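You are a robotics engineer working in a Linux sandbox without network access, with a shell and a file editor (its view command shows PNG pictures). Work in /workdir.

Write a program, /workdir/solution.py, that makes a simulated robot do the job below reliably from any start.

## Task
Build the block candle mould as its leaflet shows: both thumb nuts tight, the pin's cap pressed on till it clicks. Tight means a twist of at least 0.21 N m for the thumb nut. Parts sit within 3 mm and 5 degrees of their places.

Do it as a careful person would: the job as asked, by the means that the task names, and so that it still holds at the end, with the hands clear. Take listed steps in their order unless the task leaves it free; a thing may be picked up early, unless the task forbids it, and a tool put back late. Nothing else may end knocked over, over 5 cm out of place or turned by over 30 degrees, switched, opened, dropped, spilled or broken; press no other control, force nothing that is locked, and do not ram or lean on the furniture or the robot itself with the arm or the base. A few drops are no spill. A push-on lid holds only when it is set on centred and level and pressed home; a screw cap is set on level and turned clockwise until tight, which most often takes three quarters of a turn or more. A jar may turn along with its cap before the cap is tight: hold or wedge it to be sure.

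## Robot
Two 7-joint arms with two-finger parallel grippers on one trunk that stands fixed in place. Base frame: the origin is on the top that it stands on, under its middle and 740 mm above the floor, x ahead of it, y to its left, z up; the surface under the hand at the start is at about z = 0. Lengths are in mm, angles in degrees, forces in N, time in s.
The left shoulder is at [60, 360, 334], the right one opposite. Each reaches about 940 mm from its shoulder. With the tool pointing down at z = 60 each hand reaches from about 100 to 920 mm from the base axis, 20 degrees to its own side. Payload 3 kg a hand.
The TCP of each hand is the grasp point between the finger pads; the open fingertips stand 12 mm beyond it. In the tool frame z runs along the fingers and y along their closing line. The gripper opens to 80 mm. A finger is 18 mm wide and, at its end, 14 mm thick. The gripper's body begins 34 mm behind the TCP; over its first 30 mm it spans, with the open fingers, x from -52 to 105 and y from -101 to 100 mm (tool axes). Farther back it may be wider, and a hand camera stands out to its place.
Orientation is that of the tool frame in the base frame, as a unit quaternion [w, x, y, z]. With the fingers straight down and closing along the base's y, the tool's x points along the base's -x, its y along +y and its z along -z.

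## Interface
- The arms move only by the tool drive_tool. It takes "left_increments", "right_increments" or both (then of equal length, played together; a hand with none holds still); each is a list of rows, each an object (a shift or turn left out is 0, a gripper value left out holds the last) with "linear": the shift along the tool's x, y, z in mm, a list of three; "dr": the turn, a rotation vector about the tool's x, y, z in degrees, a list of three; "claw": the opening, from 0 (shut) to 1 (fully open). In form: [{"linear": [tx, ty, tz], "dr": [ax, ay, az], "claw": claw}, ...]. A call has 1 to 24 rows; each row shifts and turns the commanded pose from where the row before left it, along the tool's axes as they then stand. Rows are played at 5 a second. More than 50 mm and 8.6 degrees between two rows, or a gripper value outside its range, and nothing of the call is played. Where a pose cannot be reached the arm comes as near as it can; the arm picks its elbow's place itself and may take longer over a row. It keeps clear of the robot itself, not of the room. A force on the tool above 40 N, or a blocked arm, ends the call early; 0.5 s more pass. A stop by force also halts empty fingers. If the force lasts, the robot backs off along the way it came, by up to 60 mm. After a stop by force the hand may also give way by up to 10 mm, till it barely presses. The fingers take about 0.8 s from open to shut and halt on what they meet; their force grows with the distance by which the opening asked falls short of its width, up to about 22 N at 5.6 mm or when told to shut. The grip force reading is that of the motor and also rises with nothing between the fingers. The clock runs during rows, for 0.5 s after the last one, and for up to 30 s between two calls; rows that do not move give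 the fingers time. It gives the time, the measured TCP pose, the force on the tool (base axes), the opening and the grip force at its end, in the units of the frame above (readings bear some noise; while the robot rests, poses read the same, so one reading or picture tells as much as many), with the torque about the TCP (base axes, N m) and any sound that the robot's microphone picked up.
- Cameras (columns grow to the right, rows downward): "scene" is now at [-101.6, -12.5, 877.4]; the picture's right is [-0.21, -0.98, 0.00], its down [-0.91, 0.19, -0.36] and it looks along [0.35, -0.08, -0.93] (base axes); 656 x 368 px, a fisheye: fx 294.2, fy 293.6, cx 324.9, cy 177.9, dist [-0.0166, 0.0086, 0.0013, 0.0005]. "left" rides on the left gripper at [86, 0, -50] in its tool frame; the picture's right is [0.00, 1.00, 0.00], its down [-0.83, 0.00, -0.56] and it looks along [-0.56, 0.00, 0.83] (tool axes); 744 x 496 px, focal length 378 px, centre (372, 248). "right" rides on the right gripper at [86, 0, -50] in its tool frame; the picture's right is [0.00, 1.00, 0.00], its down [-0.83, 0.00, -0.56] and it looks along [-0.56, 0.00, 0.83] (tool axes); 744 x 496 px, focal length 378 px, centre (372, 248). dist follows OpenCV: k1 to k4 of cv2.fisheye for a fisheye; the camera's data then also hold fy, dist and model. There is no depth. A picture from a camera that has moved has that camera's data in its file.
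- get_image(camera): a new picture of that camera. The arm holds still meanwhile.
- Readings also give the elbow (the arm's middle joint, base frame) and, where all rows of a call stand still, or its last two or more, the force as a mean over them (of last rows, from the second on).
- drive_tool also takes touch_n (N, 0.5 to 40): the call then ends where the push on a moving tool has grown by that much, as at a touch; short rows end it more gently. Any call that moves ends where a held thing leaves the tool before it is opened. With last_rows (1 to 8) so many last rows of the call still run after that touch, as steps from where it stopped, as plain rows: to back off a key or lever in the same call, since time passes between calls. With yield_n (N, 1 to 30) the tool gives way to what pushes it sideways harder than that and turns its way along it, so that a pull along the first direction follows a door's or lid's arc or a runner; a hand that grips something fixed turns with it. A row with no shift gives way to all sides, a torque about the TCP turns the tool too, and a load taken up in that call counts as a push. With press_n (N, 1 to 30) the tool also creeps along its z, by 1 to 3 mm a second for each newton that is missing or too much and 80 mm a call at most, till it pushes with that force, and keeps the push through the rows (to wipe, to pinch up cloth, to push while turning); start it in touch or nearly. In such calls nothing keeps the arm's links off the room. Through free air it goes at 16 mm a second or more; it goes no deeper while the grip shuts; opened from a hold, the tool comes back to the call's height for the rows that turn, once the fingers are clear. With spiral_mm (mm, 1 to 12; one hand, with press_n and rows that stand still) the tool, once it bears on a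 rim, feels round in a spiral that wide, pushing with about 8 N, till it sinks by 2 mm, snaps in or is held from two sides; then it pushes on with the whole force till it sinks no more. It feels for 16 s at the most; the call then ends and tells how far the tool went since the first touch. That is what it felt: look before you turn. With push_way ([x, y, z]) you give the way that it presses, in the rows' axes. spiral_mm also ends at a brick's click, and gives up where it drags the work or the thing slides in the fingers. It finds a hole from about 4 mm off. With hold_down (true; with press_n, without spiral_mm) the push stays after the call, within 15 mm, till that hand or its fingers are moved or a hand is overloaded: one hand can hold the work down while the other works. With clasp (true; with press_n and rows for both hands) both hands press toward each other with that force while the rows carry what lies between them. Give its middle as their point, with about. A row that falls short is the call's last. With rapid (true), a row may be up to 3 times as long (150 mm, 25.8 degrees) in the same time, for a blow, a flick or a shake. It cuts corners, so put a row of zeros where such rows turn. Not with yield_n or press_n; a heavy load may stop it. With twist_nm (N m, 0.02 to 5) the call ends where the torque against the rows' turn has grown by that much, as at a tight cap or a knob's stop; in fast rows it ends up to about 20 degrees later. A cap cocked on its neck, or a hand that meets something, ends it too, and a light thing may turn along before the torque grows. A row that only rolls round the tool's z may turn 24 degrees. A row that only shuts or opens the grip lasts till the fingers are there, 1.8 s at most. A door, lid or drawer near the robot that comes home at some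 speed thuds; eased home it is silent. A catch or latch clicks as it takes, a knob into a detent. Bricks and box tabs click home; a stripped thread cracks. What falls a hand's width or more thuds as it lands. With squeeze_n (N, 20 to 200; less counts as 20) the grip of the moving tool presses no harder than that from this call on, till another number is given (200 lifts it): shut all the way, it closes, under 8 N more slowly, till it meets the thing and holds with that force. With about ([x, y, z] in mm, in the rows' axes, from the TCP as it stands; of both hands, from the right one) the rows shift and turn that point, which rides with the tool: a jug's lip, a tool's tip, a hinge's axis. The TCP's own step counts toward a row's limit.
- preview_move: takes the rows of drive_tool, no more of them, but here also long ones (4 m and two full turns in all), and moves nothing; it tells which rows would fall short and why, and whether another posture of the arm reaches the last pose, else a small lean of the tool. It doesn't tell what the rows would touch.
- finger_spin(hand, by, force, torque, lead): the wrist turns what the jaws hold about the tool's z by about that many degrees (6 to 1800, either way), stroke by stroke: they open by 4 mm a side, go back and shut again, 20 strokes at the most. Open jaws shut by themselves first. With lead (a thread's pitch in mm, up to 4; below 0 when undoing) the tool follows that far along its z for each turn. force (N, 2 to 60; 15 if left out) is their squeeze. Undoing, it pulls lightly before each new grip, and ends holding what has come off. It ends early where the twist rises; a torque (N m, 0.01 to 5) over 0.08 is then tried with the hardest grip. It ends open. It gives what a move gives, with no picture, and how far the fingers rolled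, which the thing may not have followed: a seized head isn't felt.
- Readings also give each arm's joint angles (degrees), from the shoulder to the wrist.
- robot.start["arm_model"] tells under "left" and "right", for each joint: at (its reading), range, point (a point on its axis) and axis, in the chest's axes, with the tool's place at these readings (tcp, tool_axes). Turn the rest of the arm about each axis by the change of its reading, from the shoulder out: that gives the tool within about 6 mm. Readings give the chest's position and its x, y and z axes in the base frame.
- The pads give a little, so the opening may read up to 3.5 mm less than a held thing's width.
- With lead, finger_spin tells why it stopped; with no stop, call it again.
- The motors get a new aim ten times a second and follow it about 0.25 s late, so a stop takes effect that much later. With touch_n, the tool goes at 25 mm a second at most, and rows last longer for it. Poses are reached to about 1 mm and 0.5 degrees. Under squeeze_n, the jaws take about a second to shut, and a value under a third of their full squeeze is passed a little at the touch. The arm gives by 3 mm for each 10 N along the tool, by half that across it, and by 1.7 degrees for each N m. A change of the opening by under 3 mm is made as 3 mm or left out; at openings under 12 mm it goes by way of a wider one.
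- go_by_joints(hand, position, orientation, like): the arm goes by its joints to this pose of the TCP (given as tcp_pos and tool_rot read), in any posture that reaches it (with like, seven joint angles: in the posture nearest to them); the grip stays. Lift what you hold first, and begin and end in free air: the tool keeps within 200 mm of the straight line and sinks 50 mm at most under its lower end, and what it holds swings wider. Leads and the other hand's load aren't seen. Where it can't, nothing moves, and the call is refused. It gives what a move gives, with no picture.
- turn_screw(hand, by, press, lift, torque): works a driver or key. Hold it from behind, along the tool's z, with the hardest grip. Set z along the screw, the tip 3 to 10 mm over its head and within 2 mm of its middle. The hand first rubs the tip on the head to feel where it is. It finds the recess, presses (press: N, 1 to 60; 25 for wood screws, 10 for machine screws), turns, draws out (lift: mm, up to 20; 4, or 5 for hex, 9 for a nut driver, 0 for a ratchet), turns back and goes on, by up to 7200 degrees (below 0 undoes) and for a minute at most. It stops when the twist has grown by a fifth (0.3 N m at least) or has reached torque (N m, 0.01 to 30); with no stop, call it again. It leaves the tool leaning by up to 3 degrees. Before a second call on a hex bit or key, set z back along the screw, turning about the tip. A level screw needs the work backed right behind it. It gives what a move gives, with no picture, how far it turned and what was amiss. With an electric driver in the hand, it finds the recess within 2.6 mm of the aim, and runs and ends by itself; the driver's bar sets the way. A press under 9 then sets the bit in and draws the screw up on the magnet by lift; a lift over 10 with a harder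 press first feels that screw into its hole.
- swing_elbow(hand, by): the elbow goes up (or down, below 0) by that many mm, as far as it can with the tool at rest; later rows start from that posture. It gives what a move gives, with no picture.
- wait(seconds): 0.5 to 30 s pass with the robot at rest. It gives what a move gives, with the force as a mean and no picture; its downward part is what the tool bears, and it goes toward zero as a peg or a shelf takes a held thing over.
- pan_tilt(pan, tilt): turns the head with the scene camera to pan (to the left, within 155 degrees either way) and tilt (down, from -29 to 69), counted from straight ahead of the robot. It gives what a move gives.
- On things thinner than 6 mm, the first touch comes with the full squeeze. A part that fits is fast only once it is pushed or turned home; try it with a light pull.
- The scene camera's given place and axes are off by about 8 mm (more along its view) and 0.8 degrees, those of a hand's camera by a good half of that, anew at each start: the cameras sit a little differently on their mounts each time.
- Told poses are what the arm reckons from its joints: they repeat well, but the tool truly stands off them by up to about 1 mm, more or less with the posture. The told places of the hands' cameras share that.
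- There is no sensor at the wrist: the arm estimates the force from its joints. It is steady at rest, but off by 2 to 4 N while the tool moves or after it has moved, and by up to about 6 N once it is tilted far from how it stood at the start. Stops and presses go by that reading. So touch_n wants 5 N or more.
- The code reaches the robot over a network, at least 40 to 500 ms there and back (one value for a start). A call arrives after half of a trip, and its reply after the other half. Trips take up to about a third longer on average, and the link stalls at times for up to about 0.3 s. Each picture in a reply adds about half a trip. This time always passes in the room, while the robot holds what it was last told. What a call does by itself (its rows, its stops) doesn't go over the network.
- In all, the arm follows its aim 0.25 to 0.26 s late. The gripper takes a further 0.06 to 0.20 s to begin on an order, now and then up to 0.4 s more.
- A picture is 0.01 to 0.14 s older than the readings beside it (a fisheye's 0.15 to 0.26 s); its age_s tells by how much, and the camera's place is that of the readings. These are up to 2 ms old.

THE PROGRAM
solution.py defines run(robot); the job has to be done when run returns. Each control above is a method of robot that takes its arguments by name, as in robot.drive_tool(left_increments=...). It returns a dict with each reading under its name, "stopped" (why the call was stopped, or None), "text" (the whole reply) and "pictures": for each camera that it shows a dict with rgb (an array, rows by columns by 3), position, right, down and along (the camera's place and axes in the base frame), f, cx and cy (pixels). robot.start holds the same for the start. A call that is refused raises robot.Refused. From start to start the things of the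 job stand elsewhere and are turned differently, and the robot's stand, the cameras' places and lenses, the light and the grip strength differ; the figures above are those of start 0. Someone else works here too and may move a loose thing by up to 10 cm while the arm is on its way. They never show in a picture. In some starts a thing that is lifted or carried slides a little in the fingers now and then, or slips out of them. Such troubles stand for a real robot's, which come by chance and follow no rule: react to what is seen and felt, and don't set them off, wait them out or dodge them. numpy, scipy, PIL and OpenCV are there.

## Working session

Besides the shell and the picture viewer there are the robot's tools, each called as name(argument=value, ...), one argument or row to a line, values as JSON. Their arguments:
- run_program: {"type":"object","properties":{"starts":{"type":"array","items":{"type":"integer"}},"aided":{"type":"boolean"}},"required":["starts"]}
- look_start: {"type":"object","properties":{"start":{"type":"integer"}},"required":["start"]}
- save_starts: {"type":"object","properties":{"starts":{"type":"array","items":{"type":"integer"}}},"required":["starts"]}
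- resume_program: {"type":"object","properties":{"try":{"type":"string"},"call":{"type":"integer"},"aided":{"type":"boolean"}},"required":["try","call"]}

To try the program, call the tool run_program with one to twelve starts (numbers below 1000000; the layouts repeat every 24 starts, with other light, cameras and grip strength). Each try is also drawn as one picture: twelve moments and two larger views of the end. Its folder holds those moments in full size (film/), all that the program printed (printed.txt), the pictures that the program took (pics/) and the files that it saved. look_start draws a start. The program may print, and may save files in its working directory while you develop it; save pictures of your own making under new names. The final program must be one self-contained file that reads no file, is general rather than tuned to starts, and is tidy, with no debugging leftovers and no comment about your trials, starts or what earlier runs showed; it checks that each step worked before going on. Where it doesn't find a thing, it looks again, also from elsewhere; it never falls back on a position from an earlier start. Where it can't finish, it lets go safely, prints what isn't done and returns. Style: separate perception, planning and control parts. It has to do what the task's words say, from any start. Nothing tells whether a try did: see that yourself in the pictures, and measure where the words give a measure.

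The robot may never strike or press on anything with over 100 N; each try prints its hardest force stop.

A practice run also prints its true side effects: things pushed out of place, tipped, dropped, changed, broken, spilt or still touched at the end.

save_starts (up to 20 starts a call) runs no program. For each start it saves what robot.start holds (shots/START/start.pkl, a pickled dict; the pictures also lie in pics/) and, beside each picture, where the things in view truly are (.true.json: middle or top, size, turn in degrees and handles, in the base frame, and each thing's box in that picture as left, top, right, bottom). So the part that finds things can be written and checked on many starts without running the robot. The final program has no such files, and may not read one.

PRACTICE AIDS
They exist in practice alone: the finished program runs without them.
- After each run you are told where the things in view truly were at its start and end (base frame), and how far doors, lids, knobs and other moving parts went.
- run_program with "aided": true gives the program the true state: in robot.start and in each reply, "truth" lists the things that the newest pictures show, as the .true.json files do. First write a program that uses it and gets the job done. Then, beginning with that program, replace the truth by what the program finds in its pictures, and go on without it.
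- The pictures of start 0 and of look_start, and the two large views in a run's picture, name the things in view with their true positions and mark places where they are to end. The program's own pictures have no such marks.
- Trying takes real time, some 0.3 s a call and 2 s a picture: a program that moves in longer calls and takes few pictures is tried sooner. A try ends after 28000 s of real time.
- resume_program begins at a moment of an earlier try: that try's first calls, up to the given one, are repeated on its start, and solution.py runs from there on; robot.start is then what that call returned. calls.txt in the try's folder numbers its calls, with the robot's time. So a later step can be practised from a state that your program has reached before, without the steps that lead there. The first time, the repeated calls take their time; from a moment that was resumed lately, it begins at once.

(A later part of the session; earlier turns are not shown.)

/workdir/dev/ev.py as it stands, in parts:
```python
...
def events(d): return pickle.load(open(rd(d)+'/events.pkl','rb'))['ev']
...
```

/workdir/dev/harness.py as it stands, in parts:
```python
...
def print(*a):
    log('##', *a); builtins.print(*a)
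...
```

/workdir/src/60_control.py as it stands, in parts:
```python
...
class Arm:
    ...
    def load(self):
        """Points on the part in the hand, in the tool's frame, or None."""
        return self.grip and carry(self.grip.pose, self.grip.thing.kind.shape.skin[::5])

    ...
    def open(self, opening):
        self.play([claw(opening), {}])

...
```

```bash
cd /workdir; awk '/^151 /{f=1} f' runs/060_start217/log.txt | cut -c1-190 | head -90; cat dev/ev.py | head -40; cat runs/060_start217/printed.txt | tail -30
```

```text
151 292s drive r 2 {'touch_n': 7} p [ 393.8 -401.2   36.6] z [-0.38 -0.4 ] F [ 0.8 -1.7 -0.2] M [ 0.21  0.24 -0.1 ] w 43.7  stopped in row 2 (right hand): the force on the tool changed by as
  down -0.7
152 293s drive r 2  p [ 393.7 -401.2   36.6] z [-0.38 -0.4 ] F [ 0.8 -1.5 -0.4] M [ 0.21  0.23 -0.1 ] w 53.9   
153 295s drive r 5  p [ 393.7 -401.3   57.2] z [-0.38 -0.4 ] F [ 0.7 -1.1 -1.3] M [ 0.13 -0.07 -0.12] w 53.9   
154 297s drive r 5  p [ 392.2 -401.6   96.5] z [-0.35 -0.36] F [ 1.4 -2.3 -1.5] M [ 0.24  0.18 -0.19] w 53.9   
155 image right
156 300s drive r 13  p [ 391.8 -401.6  330.4] z [-0.34 -0.37] F [ 0.4  0.7 -0.5] M [-0.1  -0.02  0.1 ] w 53.9 [  5 -24   0 143 -20  85 -36]  
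157 image right
   track 81 base [157, 155] d [-0.19 -0.54  0.63  0.05 -0.    0.  ] z 0.6 sup 0.94 825
   track 82 pad [157, 155] d [-0.41 -0.31 -0.28  0.11 -0.03 -0.39] z 17.4 sup 0.73 224
   track 83 pad [157, 155] d [ 0.   -0.76 -0.1  -4.74 -2.16  0.15] z 17.5 sup 0.68 224
  sits [-0.41 -0.31 -0.28  0.11 -0.03 -0.39]
=== checkpoint 0 call 157
MOVE pin right at [  0.   0. 110.] lean 0 drop 0 cost 1.4 to [ 382.84 -413.19   26.63] base
158 304s drive r 2  p [ 391.8 -401.7  330.2] z [-0.34 -0.37] F [ 0.3  0.9 -0.5] M [-0.13 -0.02  0.12] w 19.8   
159 306s go_by r 0  p [ 378.3 -265.8  329.9] z [-0.  0.] F [-0.7 -1.5  1.4] M [ 0.2  -0.15  0.07] w 19.8 [-41 -61  48 152  41  81 -18]  
160 307s drive r 1  p [ 378.3 -265.8  330.1] z [-0.  0.] F [-0.8 -1.9  1.3] M [ 0.24 -0.15  0.07] w 19.8   
161 preview_move every row is in reach
162 image right
   track 84 rack [162] d [-0.64 -0.59  0.28  0.    0.    0.  ] z 0.3 sup 0.97 104
   track 85 pin [162] d [-0.33  0.1   0.01  0.35  0.24 -0.  ] z 5.3 sup 0.9 83
163 311s drive r 14  p [ 374.7 -267.3  179.1] z [-0.01 -0.  ] F [-0.2  0.6 -0.1] M [ 0.02 -0.08 -0.04] w 19.8 [-44 -50  70 163  58  58 -22]  
164 image right
   track 86 rack [162, 164] d [-0.57 -0.02  0.88  0.    0.    0.01] z 0.9 sup 0.89 209
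   track 87 pin [162, 164] d [-0.13  0.08  0.06  0.37  0.17 -0.  ] z 5.9 sup 0.89 179
165 314s drive r 5  p [ 375.5 -266.1  140.2] z [-0.01  0.  ] F [-0.1 -1.4  1.5] M [0.08 0.04 0.12] w 19.8   
166 image right
   track 88 rack [162, 164, 166] d [-0.53  0.09  0.9   0.    0.   -0.  ] z 0.9 sup 0.88 307
   track 89 pin [162, 164, 166] d [-0.    0.08  0.21  0.39  0.09 -0.  ] z 6.1 sup 0.92 280
167 316s drive r 8 {'touch_n': 9} p [ 376.1 -266.   115. ] z [-0.01  0.  ] F [ 0.8 -1.1  1.6] M [0.05 0.12 0.12] w 19.8 [-55 -40  87 163  68  44 -27]  
168 318s drive r 2  p [ 376.1 -266.   114.9] z [-0.01 -0.  ] F [-0.1 -0.7  1.8] M [0.09 0.09 0.12] w 4.0   
  gripped 4.0
169 320s drive r 6  p [ 376.7 -266.   138.6] z [-0.01 -0.  ] F [-0.3 -2.  -0.8] M [-0.04 -0.12  0.16] w 4.0   
170 322s drive r 5  p [ 377.8 -267.3  179. ] z [-0.01  0.  ] F [ 1.2 -1.9 -0.9] M [-0.02  0.23  0.07] w 4.0   
171 324s drive r 9  p [ 378.  -266.1  329.2] z [-0.01  0.  ] F [ 0.  -1.1 -1.4] M [ 0.07  0.08 -0.16] w 4.0 [-40 -60  48 152  41  81 -17]  
172 image right
   track 90 pin [172] d [-0.36  0.16  0.1   0.03  0.21 -0.  ] z 221.0 sup 0.92 105
173 327s go_by r 0  p [ 444.8 -307.5  431.3] z [ 0.2 -0.1] F [-0.5 -0.8  0.2] M [ 0.14 -0.04  0.02] w 4.0 [-54 -61  46 140  39  78  34]  
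174 329s go_by r 0  p [ 382.6 -412.9  329.9] z [ 0. -0.] F [ 0.1 -0.7 -0.3] M [-0.12  0.02  0.03] w 4.0 [-74 -70  51 152  47  88  81]  
175 330s drive r 1  p [ 382.7 -412.7  330. ] z [-0. -0.] F [ 0.1 -0.5 -0.5] M [-0.13  0.03  0.04] w 4.0   
176 preview_move every row is in reach
177 image right
   track 91 pin [177] d [-0.4   0.25  0.1   0.05  0.21 -0.  ] z 221.8 sup 0.99 105
   track 92 base [177] d [-0.21 -0.29  0.24  0.   -0.    0.03] z 0.2 sup 0.99 459
   track 93 pad [177] d [ 0.1  -0.42 -0.   -0.05  0.02 -0.06] z 17.2 sup 0.7 122
   track 94 pad [177] d [-0.11 -0.44  0.26 -0.23  0.16 -0.17] z 17.5 sup 0.76 146
178 334s drive r 13  p [ 380.3 -414.3  197.2] z [-0. -0.] F [-0.4 -1.6  1.2] M [ 0.12  0.01 -0.01] w 4.0 [-73 -65  72 162  65  72  78]  
179 image right
   track 95 pin [179] d [-0.38  0.36  0.08  0.09  0.21 -0.  ] z 88.7 sup 0.97 105
   track 96 base [177, 179] d [-0.27 -0.1   0.32  0.    0.02  0.1 ] z 0.3 sup 0.97 987
   track 97 pad [177, 179] d [-0.29 -0.52  0.25 -0.18  0.03 -0.22] z 17.6 sup 0.71 237
   track 98 pad [177, 179] d [-0.3  -1.07  1.64 -1.02  0.05 -0.25] z 19.0 sup 0.7 281
180 338s drive r 9  p [ 381.8 -413.8  154.3] z [-0.    0.01] F [-0.3 -1.6  1.8] M [0.12 0.   0.13] w 4.0 [-77 -61  80 163  72  66  76]  
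181 image right
   track 99 pin [181] d [-0.39  0.25  0.07  0.05  0.22 -0.  ] z 45.7 sup 0.98 105
   track 100 base [177, 179, 181] d [-0.21 -0.11  0.27  0.03  0.03  0.09] z 0.3 sup 0.98 1494
   track 101 pad [177, 179, 181] d [-0.41 -0.54  0.16 -0.46  0.06 -0.26] z 17.4 sup 0.75 346
   track 102 pad [177, 179, 181] d [-0.39 -1.21  0.86 -1.86  0.01 -0.26] z 18.1 sup 0.76 346
182 340s drive r 3  p [ 381.6 -413.8  145.7] z [-0.    0.01] F [-1.4 -1.1  0.3] M [-0.06 -0.17  0.  ] w 4.0   
183 image right
   track 103 pin [183] d [-0.45  0.23  0.09  0.04  0.28 -0.02] z 37.1 sup 0.94 106
   track 104 base [179, 181, 183] d [-0.21  0.01  0.21  0.03  0.01  0.09] z 0.2 sup 0.96 1549
   track 105 pad [179, 181, 183] d [-0.44 -0.47  0.02 -0.46  0.1  -0.3 ] z 17.2 sup 0.83 325
   track 106 pad [179, 181, 183] d [-0.58 -1.04  0.64 -1.53  0.84 -0.22] z 17.8 sup 0.84 331
184 342s drive r 4  p [ 381.5 -414.2  141.6] z [0.   0.01] F [-0.7 -2.   1.5] M [ 0.12  0.01 -0.14] w 4.0   
185 344s drive r 5  p [ 381.7 -414.1  141.4] z [-0.    0.01] F [-0.3 -1.1  1.5] M [ 0.03 -0.1  -0.01] w 4.0   
186 346s drive r 4  p [ 382.2 -414.1  140.5] z [-0.    0.01] F [-1.5 -0.5 14.9] M [0.09 0.03 0.14] w 4.0   
187 347s drive r 3  p [ 381.4 -413.5  140.7] z [0.   0.01] F [ 0.3 -0.1  4.5] M [ 0.02 -0.01  0.15] w 4.0   
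  probe short 5.2
188 364s drive r 2 {'press_n': 8, 'spiral_mm': 2.5, 'push_way': [-0.0123253433588406, 0.0022275110528131095, 0.9999215589763009]} p [ 379.9 -413.8  139.7] z [0. 0.] F [ 1.8 -0.6  7.3] M [-0.
  SPIRAL [-1.33 -0.87  0.98 -0.16 -0.2   1.05]
## Trouble: the pin is held up at the mouth of its place.
189 366s drive r 4  p [ 380.3 -413.2  154.3] z [-0.01  0.01] F [ 0.7 -0.7 -1.3] M [0.02 0.07 0.04] w 3.7   
190 367s drive r 2  p [ 380.1 -414.4  156.5] z [0. 0.] F [ 0.9 -0.8 -0.7] M [0.09 0.06 0.05] w 3.7   
191 368s drive r 5  p [ 380.8 -412.7  196.4] z [-0. -0.] F [-0.4 -2.3  0.8] M [ 0.33 -0.06  0.01] w 3.7   
192 371s drive r 8  p [ 381.7 -413.8  329.4] z [-0. -0.] F [ 0.7 -0.7  1. ] M [ 0.03  0.14 -0.09] w 3.7 [-72 -67  50 152  45  86  83]  
193 374s go_by r 0  p [ 391.4 -431.   508.9] z [-0.56  0.  ] F [-1.2  0.2  0.1] M [ 0.   -0.25  0.01] w 3.7 [ -5 -16  -3 108  -6 122  -9]  
194 375s drive r 1  p [ 391.2 -430.9  508.9] z [-0.56  0.  ] F [-1.2  0.3  0.1] M [ 0.   -0.25  0.01] w 3.7   
195 image right
   track 107 pin [195] d [-0.37  0.03  0.2  -0.02  0.15  0.  ] z 417.9 sup 0.91 102
196 378s go_by r 0  p [391.9 -61.2 508.6] z [-0.56  0.  ] F [-0.9 -1.6  0. ] M [ 0.14 -0.15 -0.18] w 3.7 [ 12  -2  20  94  20 116  36]  
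197 379s drive r 1  p [391.8 -61.2 508.6] z [-0.56  0.  ] F [-0.9 -1.6 -0.1] M [ 0.14 -0.14 -0.18] w 3.7   
198 image right
   track 108 pin [198] d [-0.36 -0.    0.2  -0.03  0.13  0.  ] z 418.7 sup 0.9 101
   track 109 base [195, 198] d [ 1.15  0.89  1.2   0.    0.01 -0.01] z 1.2 sup 0.92 966
   track 110 rack [195, 198] d [ 0.08 -0.21  0.37 -0.    0.    0.02] z 0.4 sup 0.83 475
   track 111 rack [195, 198] d [ 0.08 -0.22  0.42 -0.    0.01  0.03] z 0.4 sup 0.83 475
   track 112 frame [195, 198] d [-0.36  0.17  0.09 -0.   -0.   -0.  ] z 12.1 sup 0.93 490
   track 113 bar [195, 198] d [-0.09  0.1   0.33 -0.   -0.   -0.03] z 12.3 sup 0.95 251
   track 114 nut [195, 198] d [-0.14 -0.13  0.05  0.    0.    0.  ] z 0.0 sup 0.92 145
exec(open('/workdir/dev/env.py').read())
KINDS = {k.name: k for k in (BASE, RACK, REST, LEAFLET, PAD, PIN, POST, FLUTED_WALL, SMOOTH_WALL, FRAME, BAR, NUT, CAP)}
def rd(x): return x if '/' in x else sorted(glob.glob(f'/workdir/runs/{x}*'))[0]
def events(d): return pickle.load(open(rd(d)+'/events.pkl','rb'))['ev']
def evview(d,v):
    n,k,tool,mount,op=v
    if isinstance(k,str):
        f=sorted(glob.glob(f'{rd(d)}/pics/*_{k}.png'))[(n-3)//3][:-4]; j=json.load(open(f+'.json')); j['rgb']=cv2.imread(f+'.png')[:,:,::-1]
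    else: j=dict(f=k[0],cx=k[1],cy=k[2],rgb=cv2.imread(f'{rd(d)}/v{n}.png')[:,:,::-1])
    return View(j,tool,mount,op)
if __name__=='__main__' and sys.argv[0].endswith('ev.py'):
    import os; os.system('rm -f /workdir/tmp/m.png')
    # ev.py run scale half  ids(a+b)...
    d=sys.argv[1]; E=events(d); sc=float(sys.argv[2]); h=int(sys.argv[3]); ims=[]
    for a in sys.argv[4:]:
        es=[E[int(i)] for i in a.split('+')]; v=evview(d,es[0]['views'][-1]); e=es[-1]
        c=e['pose'][:3,3] if e['pivot'] is None else e['pivot'][:3,3]
        ims.append(draw(v,[(KINDS[x['name']].shape,x['pose']) for x in es],sc,(c,h) if h else None,e['blockers'] if len(es)==1 else ()))
    grid(ims,min(len(ims),max(1,int(1600//ims[0].shape[1]))))
Trouble: the right arm was stopped: stopped (right hand): the held thing left the tool; the commanded pose is now the measured one.
The pad is no longer in the fingers.
The pad is found 45 mm from where it was thought to be, tilted by 90 degrees.
Trouble: the right hand was stopped: stopped in row 8 (right hand): the held thing left the tool; the commanded pose is now the measured one.
The pad is no longer in the fingers.
The pad is found 16 mm from where it was thought to be, tilted by 5 degrees.
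Trouble: the pin is held up at the mouth of its place.
Trouble: the pin is held up at the mouth of its place.
Trouble: the pin is held up at the mouth of its place.
Trouble: the pin is held up at the mouth of its place.
Trouble: the pin is held up at the mouth of its place.
Trouble: the pin is held up at the mouth of its place.
Trouble: the pin stopped 3 mm above its place.
Giving up: one step has failed too often.
Not done: the pin is not in its place, the post is not in its place, the post is not in its place, the post is not in its place, the post is not in its place, the frame is not in its place, the bar is not in its place, the nut is not in its place, the nut is not in its place, the cap is not in its place.
```

```bash
cd /workdir; cat src/20_kit.py
```

```text
# ================================================================================================
# The kit
# ================================================================================================

class Shape:
    """The edges that a camera can see of a thing, and boxes that fill it."""

    def __init__(self, spacing, *solids):
        self.spacing = spacing
        self.solids = np.array(solids)
        self.skin = np.concatenate([box_skin(solid, max(5.0, spacing)) for solid in solids])
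        self.corners = np.concatenate([box_skin(solid, 999) for solid in solids])
        self.sketch = np.r_[self.corners, self.skin[::len(self.skin) // 20]]  # a few points that show its bulk
        self.edges = np.zeros((0, 4, 3))  # a point, the edge's way, and the normals of its two faces
        self.rods, self.domes = [], []

    def line(self, start, end, face, other_face):
        start, way = np.array(start, float), np.subtract(end, start)
        count = max(1, round(np.linalg.norm(way) / self.spacing) - 1)
        samples = [[start + way * (k + 1) / (count + 1), unit(way), face, other_face]
                   for k in range(count)]
        self.edges = np.concatenate([self.edges, samples])
        return self

    def rim(self, outline, z, up=1, hole=False):
        """The border of a face that looks up or down; outlines run anticlockwise."""
        for start, end in zip(outline, np.roll(outline, -1, axis=0)):
            side = [0, 0, up] if hole else np.cross([*unit(end - start), 0], [0, 0, 1])
            self.line([*start, z], [*end, z], [0, 0, up], side)
        return self

    def prism(self, outline, low, high):
        ways = np.c_[unit(np.roll(outline, -1, axis=0) - outline), np.zeros(len(outline))]
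        for corner, before, after in zip(outline, np.roll(ways, 1, axis=0), ways):
            if np.cross(before, after)[2] > 0:
                self.line([*corner, low], [*corner, high], *np.cross([before, after], [0, 0, 1]))
        return self.rim(outline, high).rim(outline, low, up=-1)

    def bore(self, outline, low, high):
        return self.rim(outline, high, hole=True).rim(outline, low, up=-1, hole=True)

    def dome(self, radius, top, fillet):
        """The rounded upper border of a round thing, which shows only as its outline."""
        self.domes.append((radius - fillet, top - fillet, fillet))
        return self

    def rod(self, radius, low, high, x=0.0):
        self.rods.append((radius, low, high, x))
        return self

    def joined(self, parts):
        """This shape with others on it, which are given with their places, turned by quarter turns."""
        whole = copy.copy(self)
        for shape, place in parts:
            edges = shape.edges @ place[:3, :3].T
            edges[:, 0] += place[:3, 3]
            whole.edges = np.concatenate([whole.edges, edges[::3]])
            whole.solids = np.concatenate([whole.solids, np.sort(carry(place, shape.solids), axis=1)])
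        return whole

    def seen_from(self, eye):
        """Points on the edges that face an eye, and the edges' ways there."""
        facing = np.einsum('nk,nfk->nf', unit(eye - self.edges[:, 0]), self.edges[:, 2:]).max(axis=1)
        seen = [self.edges[facing > 0.12, :2]]
        for radius, low, high, x in self.rods:
            off = eye[:2] - [x, 0]
            if np.linalg.norm(off) > 2 * radius:
                heights = np.linspace(low, high, round((high - low) / self.spacing) + 2)[1:-1]
                for side in (1, -1):
                    angle = np.arctan2(off[1], off[0]) + side * np.arccos(radius / np.linalg.norm(off))
                    seen.append([[[x + radius * np.cos(angle), radius * np.sin(angle), z], [0, 0, 1]]
                                 for z in heights])
        for radius, z, fillet in self.domes:
            sight = eye - z * UP
            axes = np.linalg.svd(sight[None])[2][1:]
            normals = ring(1, 180) @ axes
            normals += np.outer(radius * np.linalg.norm(normals[:, :2], axis=1) + fillet, sight) / (sight @ sight)
            loop = (radius * unit(normals * [1, 1, 0]) + fillet * unit(normals) + z * UP)[np.r_[:180, 0]]
            run = np.r_[0, np.linalg.norm(np.diff(loop @ axes.T, axis=0), axis=1).cumsum()]
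            count = 40 if radius > 3 else int(np.clip(7000 / np.linalg.norm(sight), 16, 80))  # more on a tip near by
            marks = np.linspace(0, run[-1], count, endpoint=False)
            points = np.transpose([np.interp(marks, run, values) for values in loop.T])
            ways = unit(np.roll(points, -1, axis=0) - np.roll(points, 1, axis=0))
            seen.append(np.stack([points, ways], axis=1)[points[:, 2] > z + 0.05 * fillet])
        return np.concatenate(seen).transpose(1, 0, 2)


def level_spots(outline, z):
    return np.c_[outline, np.full(len(outline), z)]


def axis_spots(low, high):
    return np.outer(np.linspace(low, high, 6), [0, 0, 1])


BASE_TOP, POST_TOP, BAR_TOP, STUD_TIP, STUD_X, SOCKET_AT = 21.0, 107.0, 125.0, 138.0, 78.0, 36.0
THREAD, LEAD = 6.5, 1.0  # how far a nut is screwed down from where it drops to, and how far with each turn
SOCKETS = rectangle(SOCKET_AT, SOCKET_AT)


def base_shape():
    studs = [solid for x in (-STUD_X, STUD_X)
             for solid in drum(6, (BASE_TOP, POST_TOP), x) + drum(3, (POST_TOP, STUD_TIP), x)]
    shape = Shape(3.0, box(95, 56, (0, BASE_TOP)), *studs).prism(rectangle(95, 56), 0, BASE_TOP)
    shape.rim(rectangle(24, 24), BASE_TOP, hole=True)
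    for x, y in SOCKETS:
        shape.rim(rectangle(9.5, 9.5, x, y), BASE_TOP, hole=True)
    for x in (-STUD_X, STUD_X):
        shape.rod(6, BASE_TOP, POST_TOP, x).rod(3, POST_TOP + 2, STUD_TIP - 2, x)
    return shape


def post_shape():
    side = np.array([(-9, -9), (-2.5, -9), (-2.5, -5), (2.5, -5), (2.5, -9)])
    outline = np.concatenate([side @ turn(z=90 * k)[:2, :2].T for k in range(4)])
    ribs = [box(x, y, (0, 100)) for x in ((-9, -2.5), (2.5, 9)) for y in ((-9, -2.5), (2.5, 9))]
    shape = Shape(5.0, box(5, 5, (0, 100)), *ribs).prism(outline, 0, 100)
    shape.spacing = 1.3
    return shape.rim(outline, 100).rim(outline, 0, up=-1)


def wall_shape():
    shape = Shape(4.0, box(30.5, 2, (0, 86))).prism(rectangle(30.5, 2), 0, 86)
    shape.spacing = 1.0
    for x in (-30.5, 30.5):
        for z, up in ((0, -1), (86, 1)):
            shape.line([x, -2, z], [x, 2, z], [0, 0, up], [np.sign(x), 0, 0])
    return shape


def frame_shape():
    half = np.array([(-47, -47), (47, -47), (47, -13), (90, -13), (90, 13), (47, 13)])
    rails = [box(*spans, (0, 10)) for rail in ((-47, -29), (29, 47))
             for spans in ((47, rail), (rail, 47))]
    shape = Shape(3.0, *rails, box((47, 90), 13, (0, 10)), box((-90, -47), 13, (0, 10)))
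    shape.prism(np.r_[half, -half], 0, 10).prism(rectangle(29, 29)[::-1], 0, 10)
    return shape.bore(ring(3.75, 12, STUD_X), 0, 10).bore(ring(3.75, 12, -STUD_X), 0, 10)


def bar_shape():
    shape = Shape(3.0, box(90, 9, (0, 8))).prism(rectangle(90, 9), 0, 8).bore(ring(3.3, 12), 0, 8)
    return shape.bore(ring(3.75, 12, STUD_X), 0, 8).bore(ring(3.75, 12, -STUD_X), 0, 8)


def nut_shape():
    shape = Shape(2.0, *drum(13.8, (4, 14)), box(4.8, 4.8, (0, 4))).bore(ring(3.1, 12), 0, 14).rim(ring(13.8, 36), 14)
    return shape.rod(13.8, 4, 14).rim(ring(13.8, 36), 4, up=-1).rod(6.8, 0, 4).rim(ring(6.8, 18), 0, up=-1)


def rack_shape():
    shape = Shape(5.0, box(73.3, 126.2, (0, 18))).prism(rectangle(73.3, 126.2), 0, 18)
    for x, y in rectangle(25, 25, -26.5, 78.5):
        shape.rim(rectangle(10, 10, x, y), 18, hole=True)
    return shape.rim(ring(11.4, 24, 50.4, 78.5), 18, hole=True)


@dataclass(eq=False)
class Hold:
    """A way to hold a part: the tool's pose in the part's frame, and the width between the fingers."""
    pose: np.ndarray
    width: float
    cost: float = 0.0
    rough: bool = False  # good only for moving the part to a better spot


def tip_depth(pitch):
    """How far the fingertips of a leaning hand reach below its grasp point."""
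    return 12 * np.cos(np.radians(pitch)) + 9 * np.sin(np.radians(abs(pitch)))


def holds(width, floor, places, yaws, pitches=(0, 12, -12, 25, -25, 38, -38, 50), cost=0.0):
    """Holds whose fingertips reach down to a floor, at places (x, y) of the part turned by yaws."""
    return [Hold(turn(z=yaw) @ shift(x, y, floor + tip_depth(pitch)) @ FINGERS_DOWN @ turn(y=pitch),
                 width, cost + abs(pitch) / 12 + 0.3 * rank)
            for (rank, (x, y)), yaw, pitch in itertools.product(enumerate(places), yaws, pitches)]


def presses(floor, pitches):
    """Poses of the shut fingers with their tips, or the lower edge of these, at a height over the origin."""
    edges = np.sign(pitches) * (12 * np.sin(np.radians(np.abs(pitches))) - 9 * np.cos(np.radians(pitches)))
    return [hold for pitch, x in zip(pitches, edges) for hold in holds(0, floor, [(x, 0)], ALL_ROUND, [pitch])]


def rough_holds(width, rim, yaws, cost=4.0):
    """Holds on the near side of a low part by a leaning hand, whose fingertips reach just past a rim."""
    leans = ((-12, 2, 11.3), (-18, 2, 12.3), (-24, 2, 13.1), (46, 2, 11.1), (51, 6, 9))  # pitch, floor, reach
    return [Hold(hold.pose, width, cost + floor / 4 + 4 / bite, True)
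            for (pitch, floor, reach), bite in itertools.product(leans, (6, 2))
            for hold in holds(width, floor, [(np.sign(pitch) * (rim + reach - bite), 0)], yaws, [pitch])]


@dataclass(eq=False)
class Kind:
    """One sort of thing. Its frame has the origin under its middle and z up, as it is built in."""
    name: str
    shape: Shape
    paint: str
    spots: np.ndarray  # points inside it, where a camera sees its paint
    period: float = 180.0  # the turn about z after which it looks the same
    rest: np.ndarray = field(default_factory=shift)  # how it is laid out on the table
    steepest: float = 0.0  # how far from upright it can be once it has fallen
    reversible: bool = False  # whether it is the same upside down
    holds: list = field(default_factory=list)

    @property
    def height(self):
        return self.shape.corners[:, 2].max()

    @property
    def girth(self):
        """How far it reaches out from its axis."""
        return np.linalg.norm(self.shape.corners[:, :2], axis=1).max()

    @property
    def flips(self):
        return [shift(), shift(z=self.height) @ turn(x=180)][:1 + self.reversible]

    @property
    def twins(self):
        """The turns that leave it looking the same."""
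        return [flip @ turn(z=yaw) for flip in self.flips for yaw in np.arange(0, 360, self.period or 22.5)]


BASE = Kind('base', base_shape(), 'metal', level_spots(np.r_[[(0, 0)], rectangle(88, 49)], 18))
RACK = Kind('rack', rack_shape(), 'wood', period=360.0,
            spots=level_spots(np.r_[[(30, 0)], rectangle(45, 118, 20), rectangle(18, 40, 45)], 16))
LEAFLET = Kind('leaflet', Shape(12.0, box(210, (0, 4), (0, 297))).prism(rectangle(210, 2, 0, 2), 0, 297),
               'paper', np.array([(x, 2, 6) for x in (0, -200, -100, 100, 200)]), 360.0, turn(x=-27))
REST = Kind('rest', Shape(5.0, box(42, 75, (0, 12))), 'wood', np.zeros((0, 3)))
PAD = Kind('pad', Shape(2.0, box(23, 23, (0, 14))).prism(rectangle(23, 23), 0, 14)
           .rim(ring(11, 24), 14, hole=True), 'pink', level_spots(ring(17, 8), 12), 90.0, steepest=180)
PIN = Kind('pin', Shape(3.0, *drum(2, (0, 118)), *drum(10, (0, 5))).rod(2, 6, 117)
           .rim(ring(9.85, 24), 4.8).rim(ring(9.85, 24), 0.2, up=-1).dome(2, 118, 0.5),
           'metal', axis_spots(5, 110), 0.0, steepest=120)
POST = Kind('post', post_shape(), 'metal', axis_spots(25, 95), 90.0, steepest=90, reversible=True)
WALL, WALL_SPOTS = wall_shape(), np.array([(x, 0, z) for z in (50, 80) for x in (0, -20, 20)])
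FLUTED_WALL = Kind('fluted wall', WALL, 'teal', WALL_SPOTS, steepest=90, reversible=True)
SMOOTH_WALL = Kind('smooth wall', WALL, 'amber', WALL_SPOTS, steepest=90, reversible=True)
FRAME = Kind('frame', frame_shape(), 'black',
             level_spots(np.r_[ring(38, 4), rectangle(38, 38), [(62, 0), (-62, 0)]], 8),
             rest=shift(z=12), steepest=25)
BAR = Kind('bar', bar_shape(), 'red', level_spots([(x, 0) for x in (12, -12, 45, -45, 66, -66)], 6),
           rest=shift(z=12), steepest=25)
NUT = Kind('nut', nut_shape(), 'brass', level_spots(ring(8.5, 6), 12), 0.0, steepest=180)
CAP = Kind('cap', Shape(1.5, *drum(9, (0, 14))).rim(ring(9, 36), 0, up=-1).rod(9, 0, 12)
           .dome(9, 15, 3), 'black', level_spots(np.r_[[(0, 0)], ring(4, 5)], 8), 0.0, steepest=180)
RACKED = (PIN, POST, FLUTED_WALL, SMOOTH_WALL)

HALVES, QUARTERS, ALL_ROUND = (0, 180), (0, 90, 180, 270), np.arange(0, 360, 22.5)
PAD.holds = holds(46, 5.5, [(0, 0), (-15, 0), (15, 0)], QUARTERS, (0, 15, -15, 30, -30, -38, 50))
PAD.holds += [hold for skew in (0, 10, -10, 20, -20) for hold in
              rough_holds(46 + abs(skew) / 2, 19 - abs(skew) / 3, np.add(QUARTERS, skew), 4 + abs(skew) / 8)]
PIN.holds = holds(4, 98, [(0, 0)], ALL_ROUND)
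POST.holds = holds(18, 77, [(0, 0)], QUARTERS)
FLUTED_WALL.holds = SMOOTH_WALL.holds = holds(61, 71, [(0, 0)], (90, 270)) + holds(4, 71, [(0, 0)], HALVES, cost=8)
FRAME.holds = holds(18, 1, [(17, 38), (17, -38), (-17, 38), (-17, -38)], HALVES) + holds(
    26, 1, [(60, 0), (-60, 0)], HALVES)
BAR.holds = holds(18, 1, [(-14, 0), (14, 0), (-45, 0), (45, 0)], HALVES)
NUT.holds = holds(27.5, 3, [(0, 0)], ALL_ROUND) + rough_holds(27.5, 0, np.arange(0, 360, 11.25))
CAP.holds = holds(18, 2, [(0, 0)], ALL_ROUND) + rough_holds(18, 0, np.arange(0, 360, 11.25))
# The base is taken by the web between two sockets, with a corner of each fingertip in one of them.
BASE.holds = [hold for pitch in (40, -28) for hold in holds(50, 14.5, [(np.sign(pitch) * 38, 0)], (90, 270), [pitch])]
CAP_PUSHES, DRAGS = presses(19, (0, 20, -20, 35, -35)), presses(4, (0, 18, -18, 35, 47, 56))


@dataclass(eq=False)
class Seat:
    """Where a part belongs on another, and through what depth it is guided on its way down."""
    kind: Kind
    place: np.ndarray
    depth: float
    on: object = None
    drops: tuple = (0,)  # the heights above its place at which it may be let go
    guides: list = field(default_factory=list)  # the seats of the parts whose tops lead it in
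    tilt: float = None  # for a spot on the table where a fallen part is tipped over: the tilt that it is to end at
    sweep: np.ndarray = None  # for a spot where a part serves as a rake: the level step that it then goes through
    part: object = None  # what sits in it
    fast: bool = False  # whether that is screwed tight or has clicked home
    strokes: int = 0  # through how many strokes a nut has run down freely

    @property
    def pose(self):
        return self.place if self.on is None else self.on.pose @ self.place

    @property
    def mouth(self):
        """Its pose, moved as far as the tops of its guides stand off their own places."""
        if not self.guides:
            return self.pose
        tops = [[0, 0, guide.kind.height] for guide in self.guides]
        due = np.array([carry(guide.pose, top) for guide, top in zip(self.guides, tops)])[:, :2] @ [1, 1j]
        seen = np.array([carry(guide.part.pose, top) for guide, top in zip(self.guides, tops)])[:, :2] @ [1, 1j]
        off = (seen - due).mean()
        yaw = np.angle((seen[-1] - seen[0]) * np.conj(due[-1] - due[0]), deg=True) if len(due) > 1 else 0
        return shift(off.real, off.imag) @ self.pose @ turn(z=yaw)

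    @property
    def done(self):
        return self.part is not None and (self.fast or self.kind not in (NUT, CAP))

    def misfit(self, thing):
        """How far off this seat a thing is, as a share of what is allowed."""
        off = inverse(self.pose) @ thing.pose
        if self.kind is NUT:
            off[2, 3] = max(off[2, 3], 0)
        return max(np.linalg.norm(off[:3, 3]) / (3.8 if self.kind is CAP else 2.8), tilt_of(off) / 4)


def leaflet_steps(base):
    """The seats of the leaflet's steps 2 to 9, in their order."""
    pad = Seat(PAD, shift(z=17), 4, base, drops=(0, 1))
    pin = Seat(PIN, shift(z=26), 5, base, guides=[pad])
    posts = [Seat(POST, shift(x, y, 7), 14, base) for x, y in SOCKETS]
    walls = [Seat(kind, turn(z=90 * k) @ shift(0, -SOCKET_AT, BASE_TOP), POST_TOP - BASE_TOP, base,
                  drops=(17, 22, 28), guides=[posts[k], posts[(k + 1) % 4]])
             for kind, k in ((FLUTED_WALL, 1), (FLUTED_WALL, 3), (SMOOTH_WALL, 0), (SMOOTH_WALL, 2))]
    return [pad, pin, *posts, *walls, Seat(FRAME, shift(z=POST_TOP), 31, base),
            Seat(BAR, shift(z=117), 27, base, guides=[pin]),
            *(Seat(NUT, shift(x, 0, BAR_TOP + THREAD), 6.5, base) for x in (-STUD_X, STUD_X)),
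            Seat(CAP, shift(z=136), 8, base, guides=[pin])]


def rack_slots(rack):
    """The rack's slots; either kind of wall may stand in those of the walls."""
    return [Seat(PIN, shift(50.4, 78.5, 5), 13, rack),
            *(Seat(POST, shift(x, y, 5), 13, rack) for x, y in rectangle(25, 25, -26.5, 78.5)),
            *(Seat(kind, shift(-26.5, 3.5 - 38 * k, 5), 13, rack)
              for k in range(4) for kind in (FLUTED_WALL, SMOOTH_WALL))]


@dataclass(eq=False)
class Thing:
    """A thing in the room. Its place is counted from what it stands on, and moves with that."""
    kind: Kind
    place: np.ndarray
    on: object = None
    drift: np.ndarray = field(default_factory=shift)  # how far off its place the latest pictures show it
    astray: bool = False  # whether it has to be looked for

    @property
    def anchor(self):
        return self.place if self.on is None else self.on.pose @ self.place

    @property
    def pose(self):
        return self.anchor @ self.drift

    @property
    def middle(self):
        return carry(self.pose, [0, 0, self.kind.height / 2])

    @property
    def fallen(self):
        return self.on is None and tilt_of(self.place) > 1

    @property
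    def overturned(self):
        """Whether it is a low part that lies on its side or on its head."""
        return self.kind.steepest == 180 and tilt_of(self.pose) > 45

    def moved(self, step):
        """Its like, a step away."""
        return Thing(self.kind, shift(*step) @ self.pose)

    def put(self, pose, on=None):
        self.place, self.on, self.drift = pose if on is None else inverse(on.pose) @ pose, on, shift()


def hand_solids(opening):
    """Boxes that fill the gripper and its camera, in the tool frame; the first six are the fingers."""
    fingers = [box(half, np.sort(side * (opening / 2 + np.array(out))), span) for side in (1, -1)
               for half, out, span in ((9, (0, 14), (-10, 12)), (10.5, (0, 21), (-22, -10)),
                                       (10.5, (0, 27), (-35, -22)))]
    return np.array([*fingers, box(22, 101, (-103, -34)), box((-52, -22), 16, (-76, -38)),
                     box((76, 117), 14, (-80, -41)), box((22, 100), 14, (-103, -66)),
                     box(30, 98, (-150, -103)), box(45, 45, (-170, -100))])
```

```bash
cd /workdir; OMP_NUM_THREADS=1 timeout 120 python3 dev/ev.py 060_start217 3 80 23 40 41 59 67 82 97 105; python3 - <<'E'
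import pickle,glob
d=pickle.load(open(glob.glob('/workdir/runs/060_start217/events.pkl')[0],'rb'))
print(d.keys())
t=d.get('truth')
print(type(t), len(t) if t else None)
E
```

```text
dict_keys(['ev', 'truth'])
<class 'list'> 5770
```

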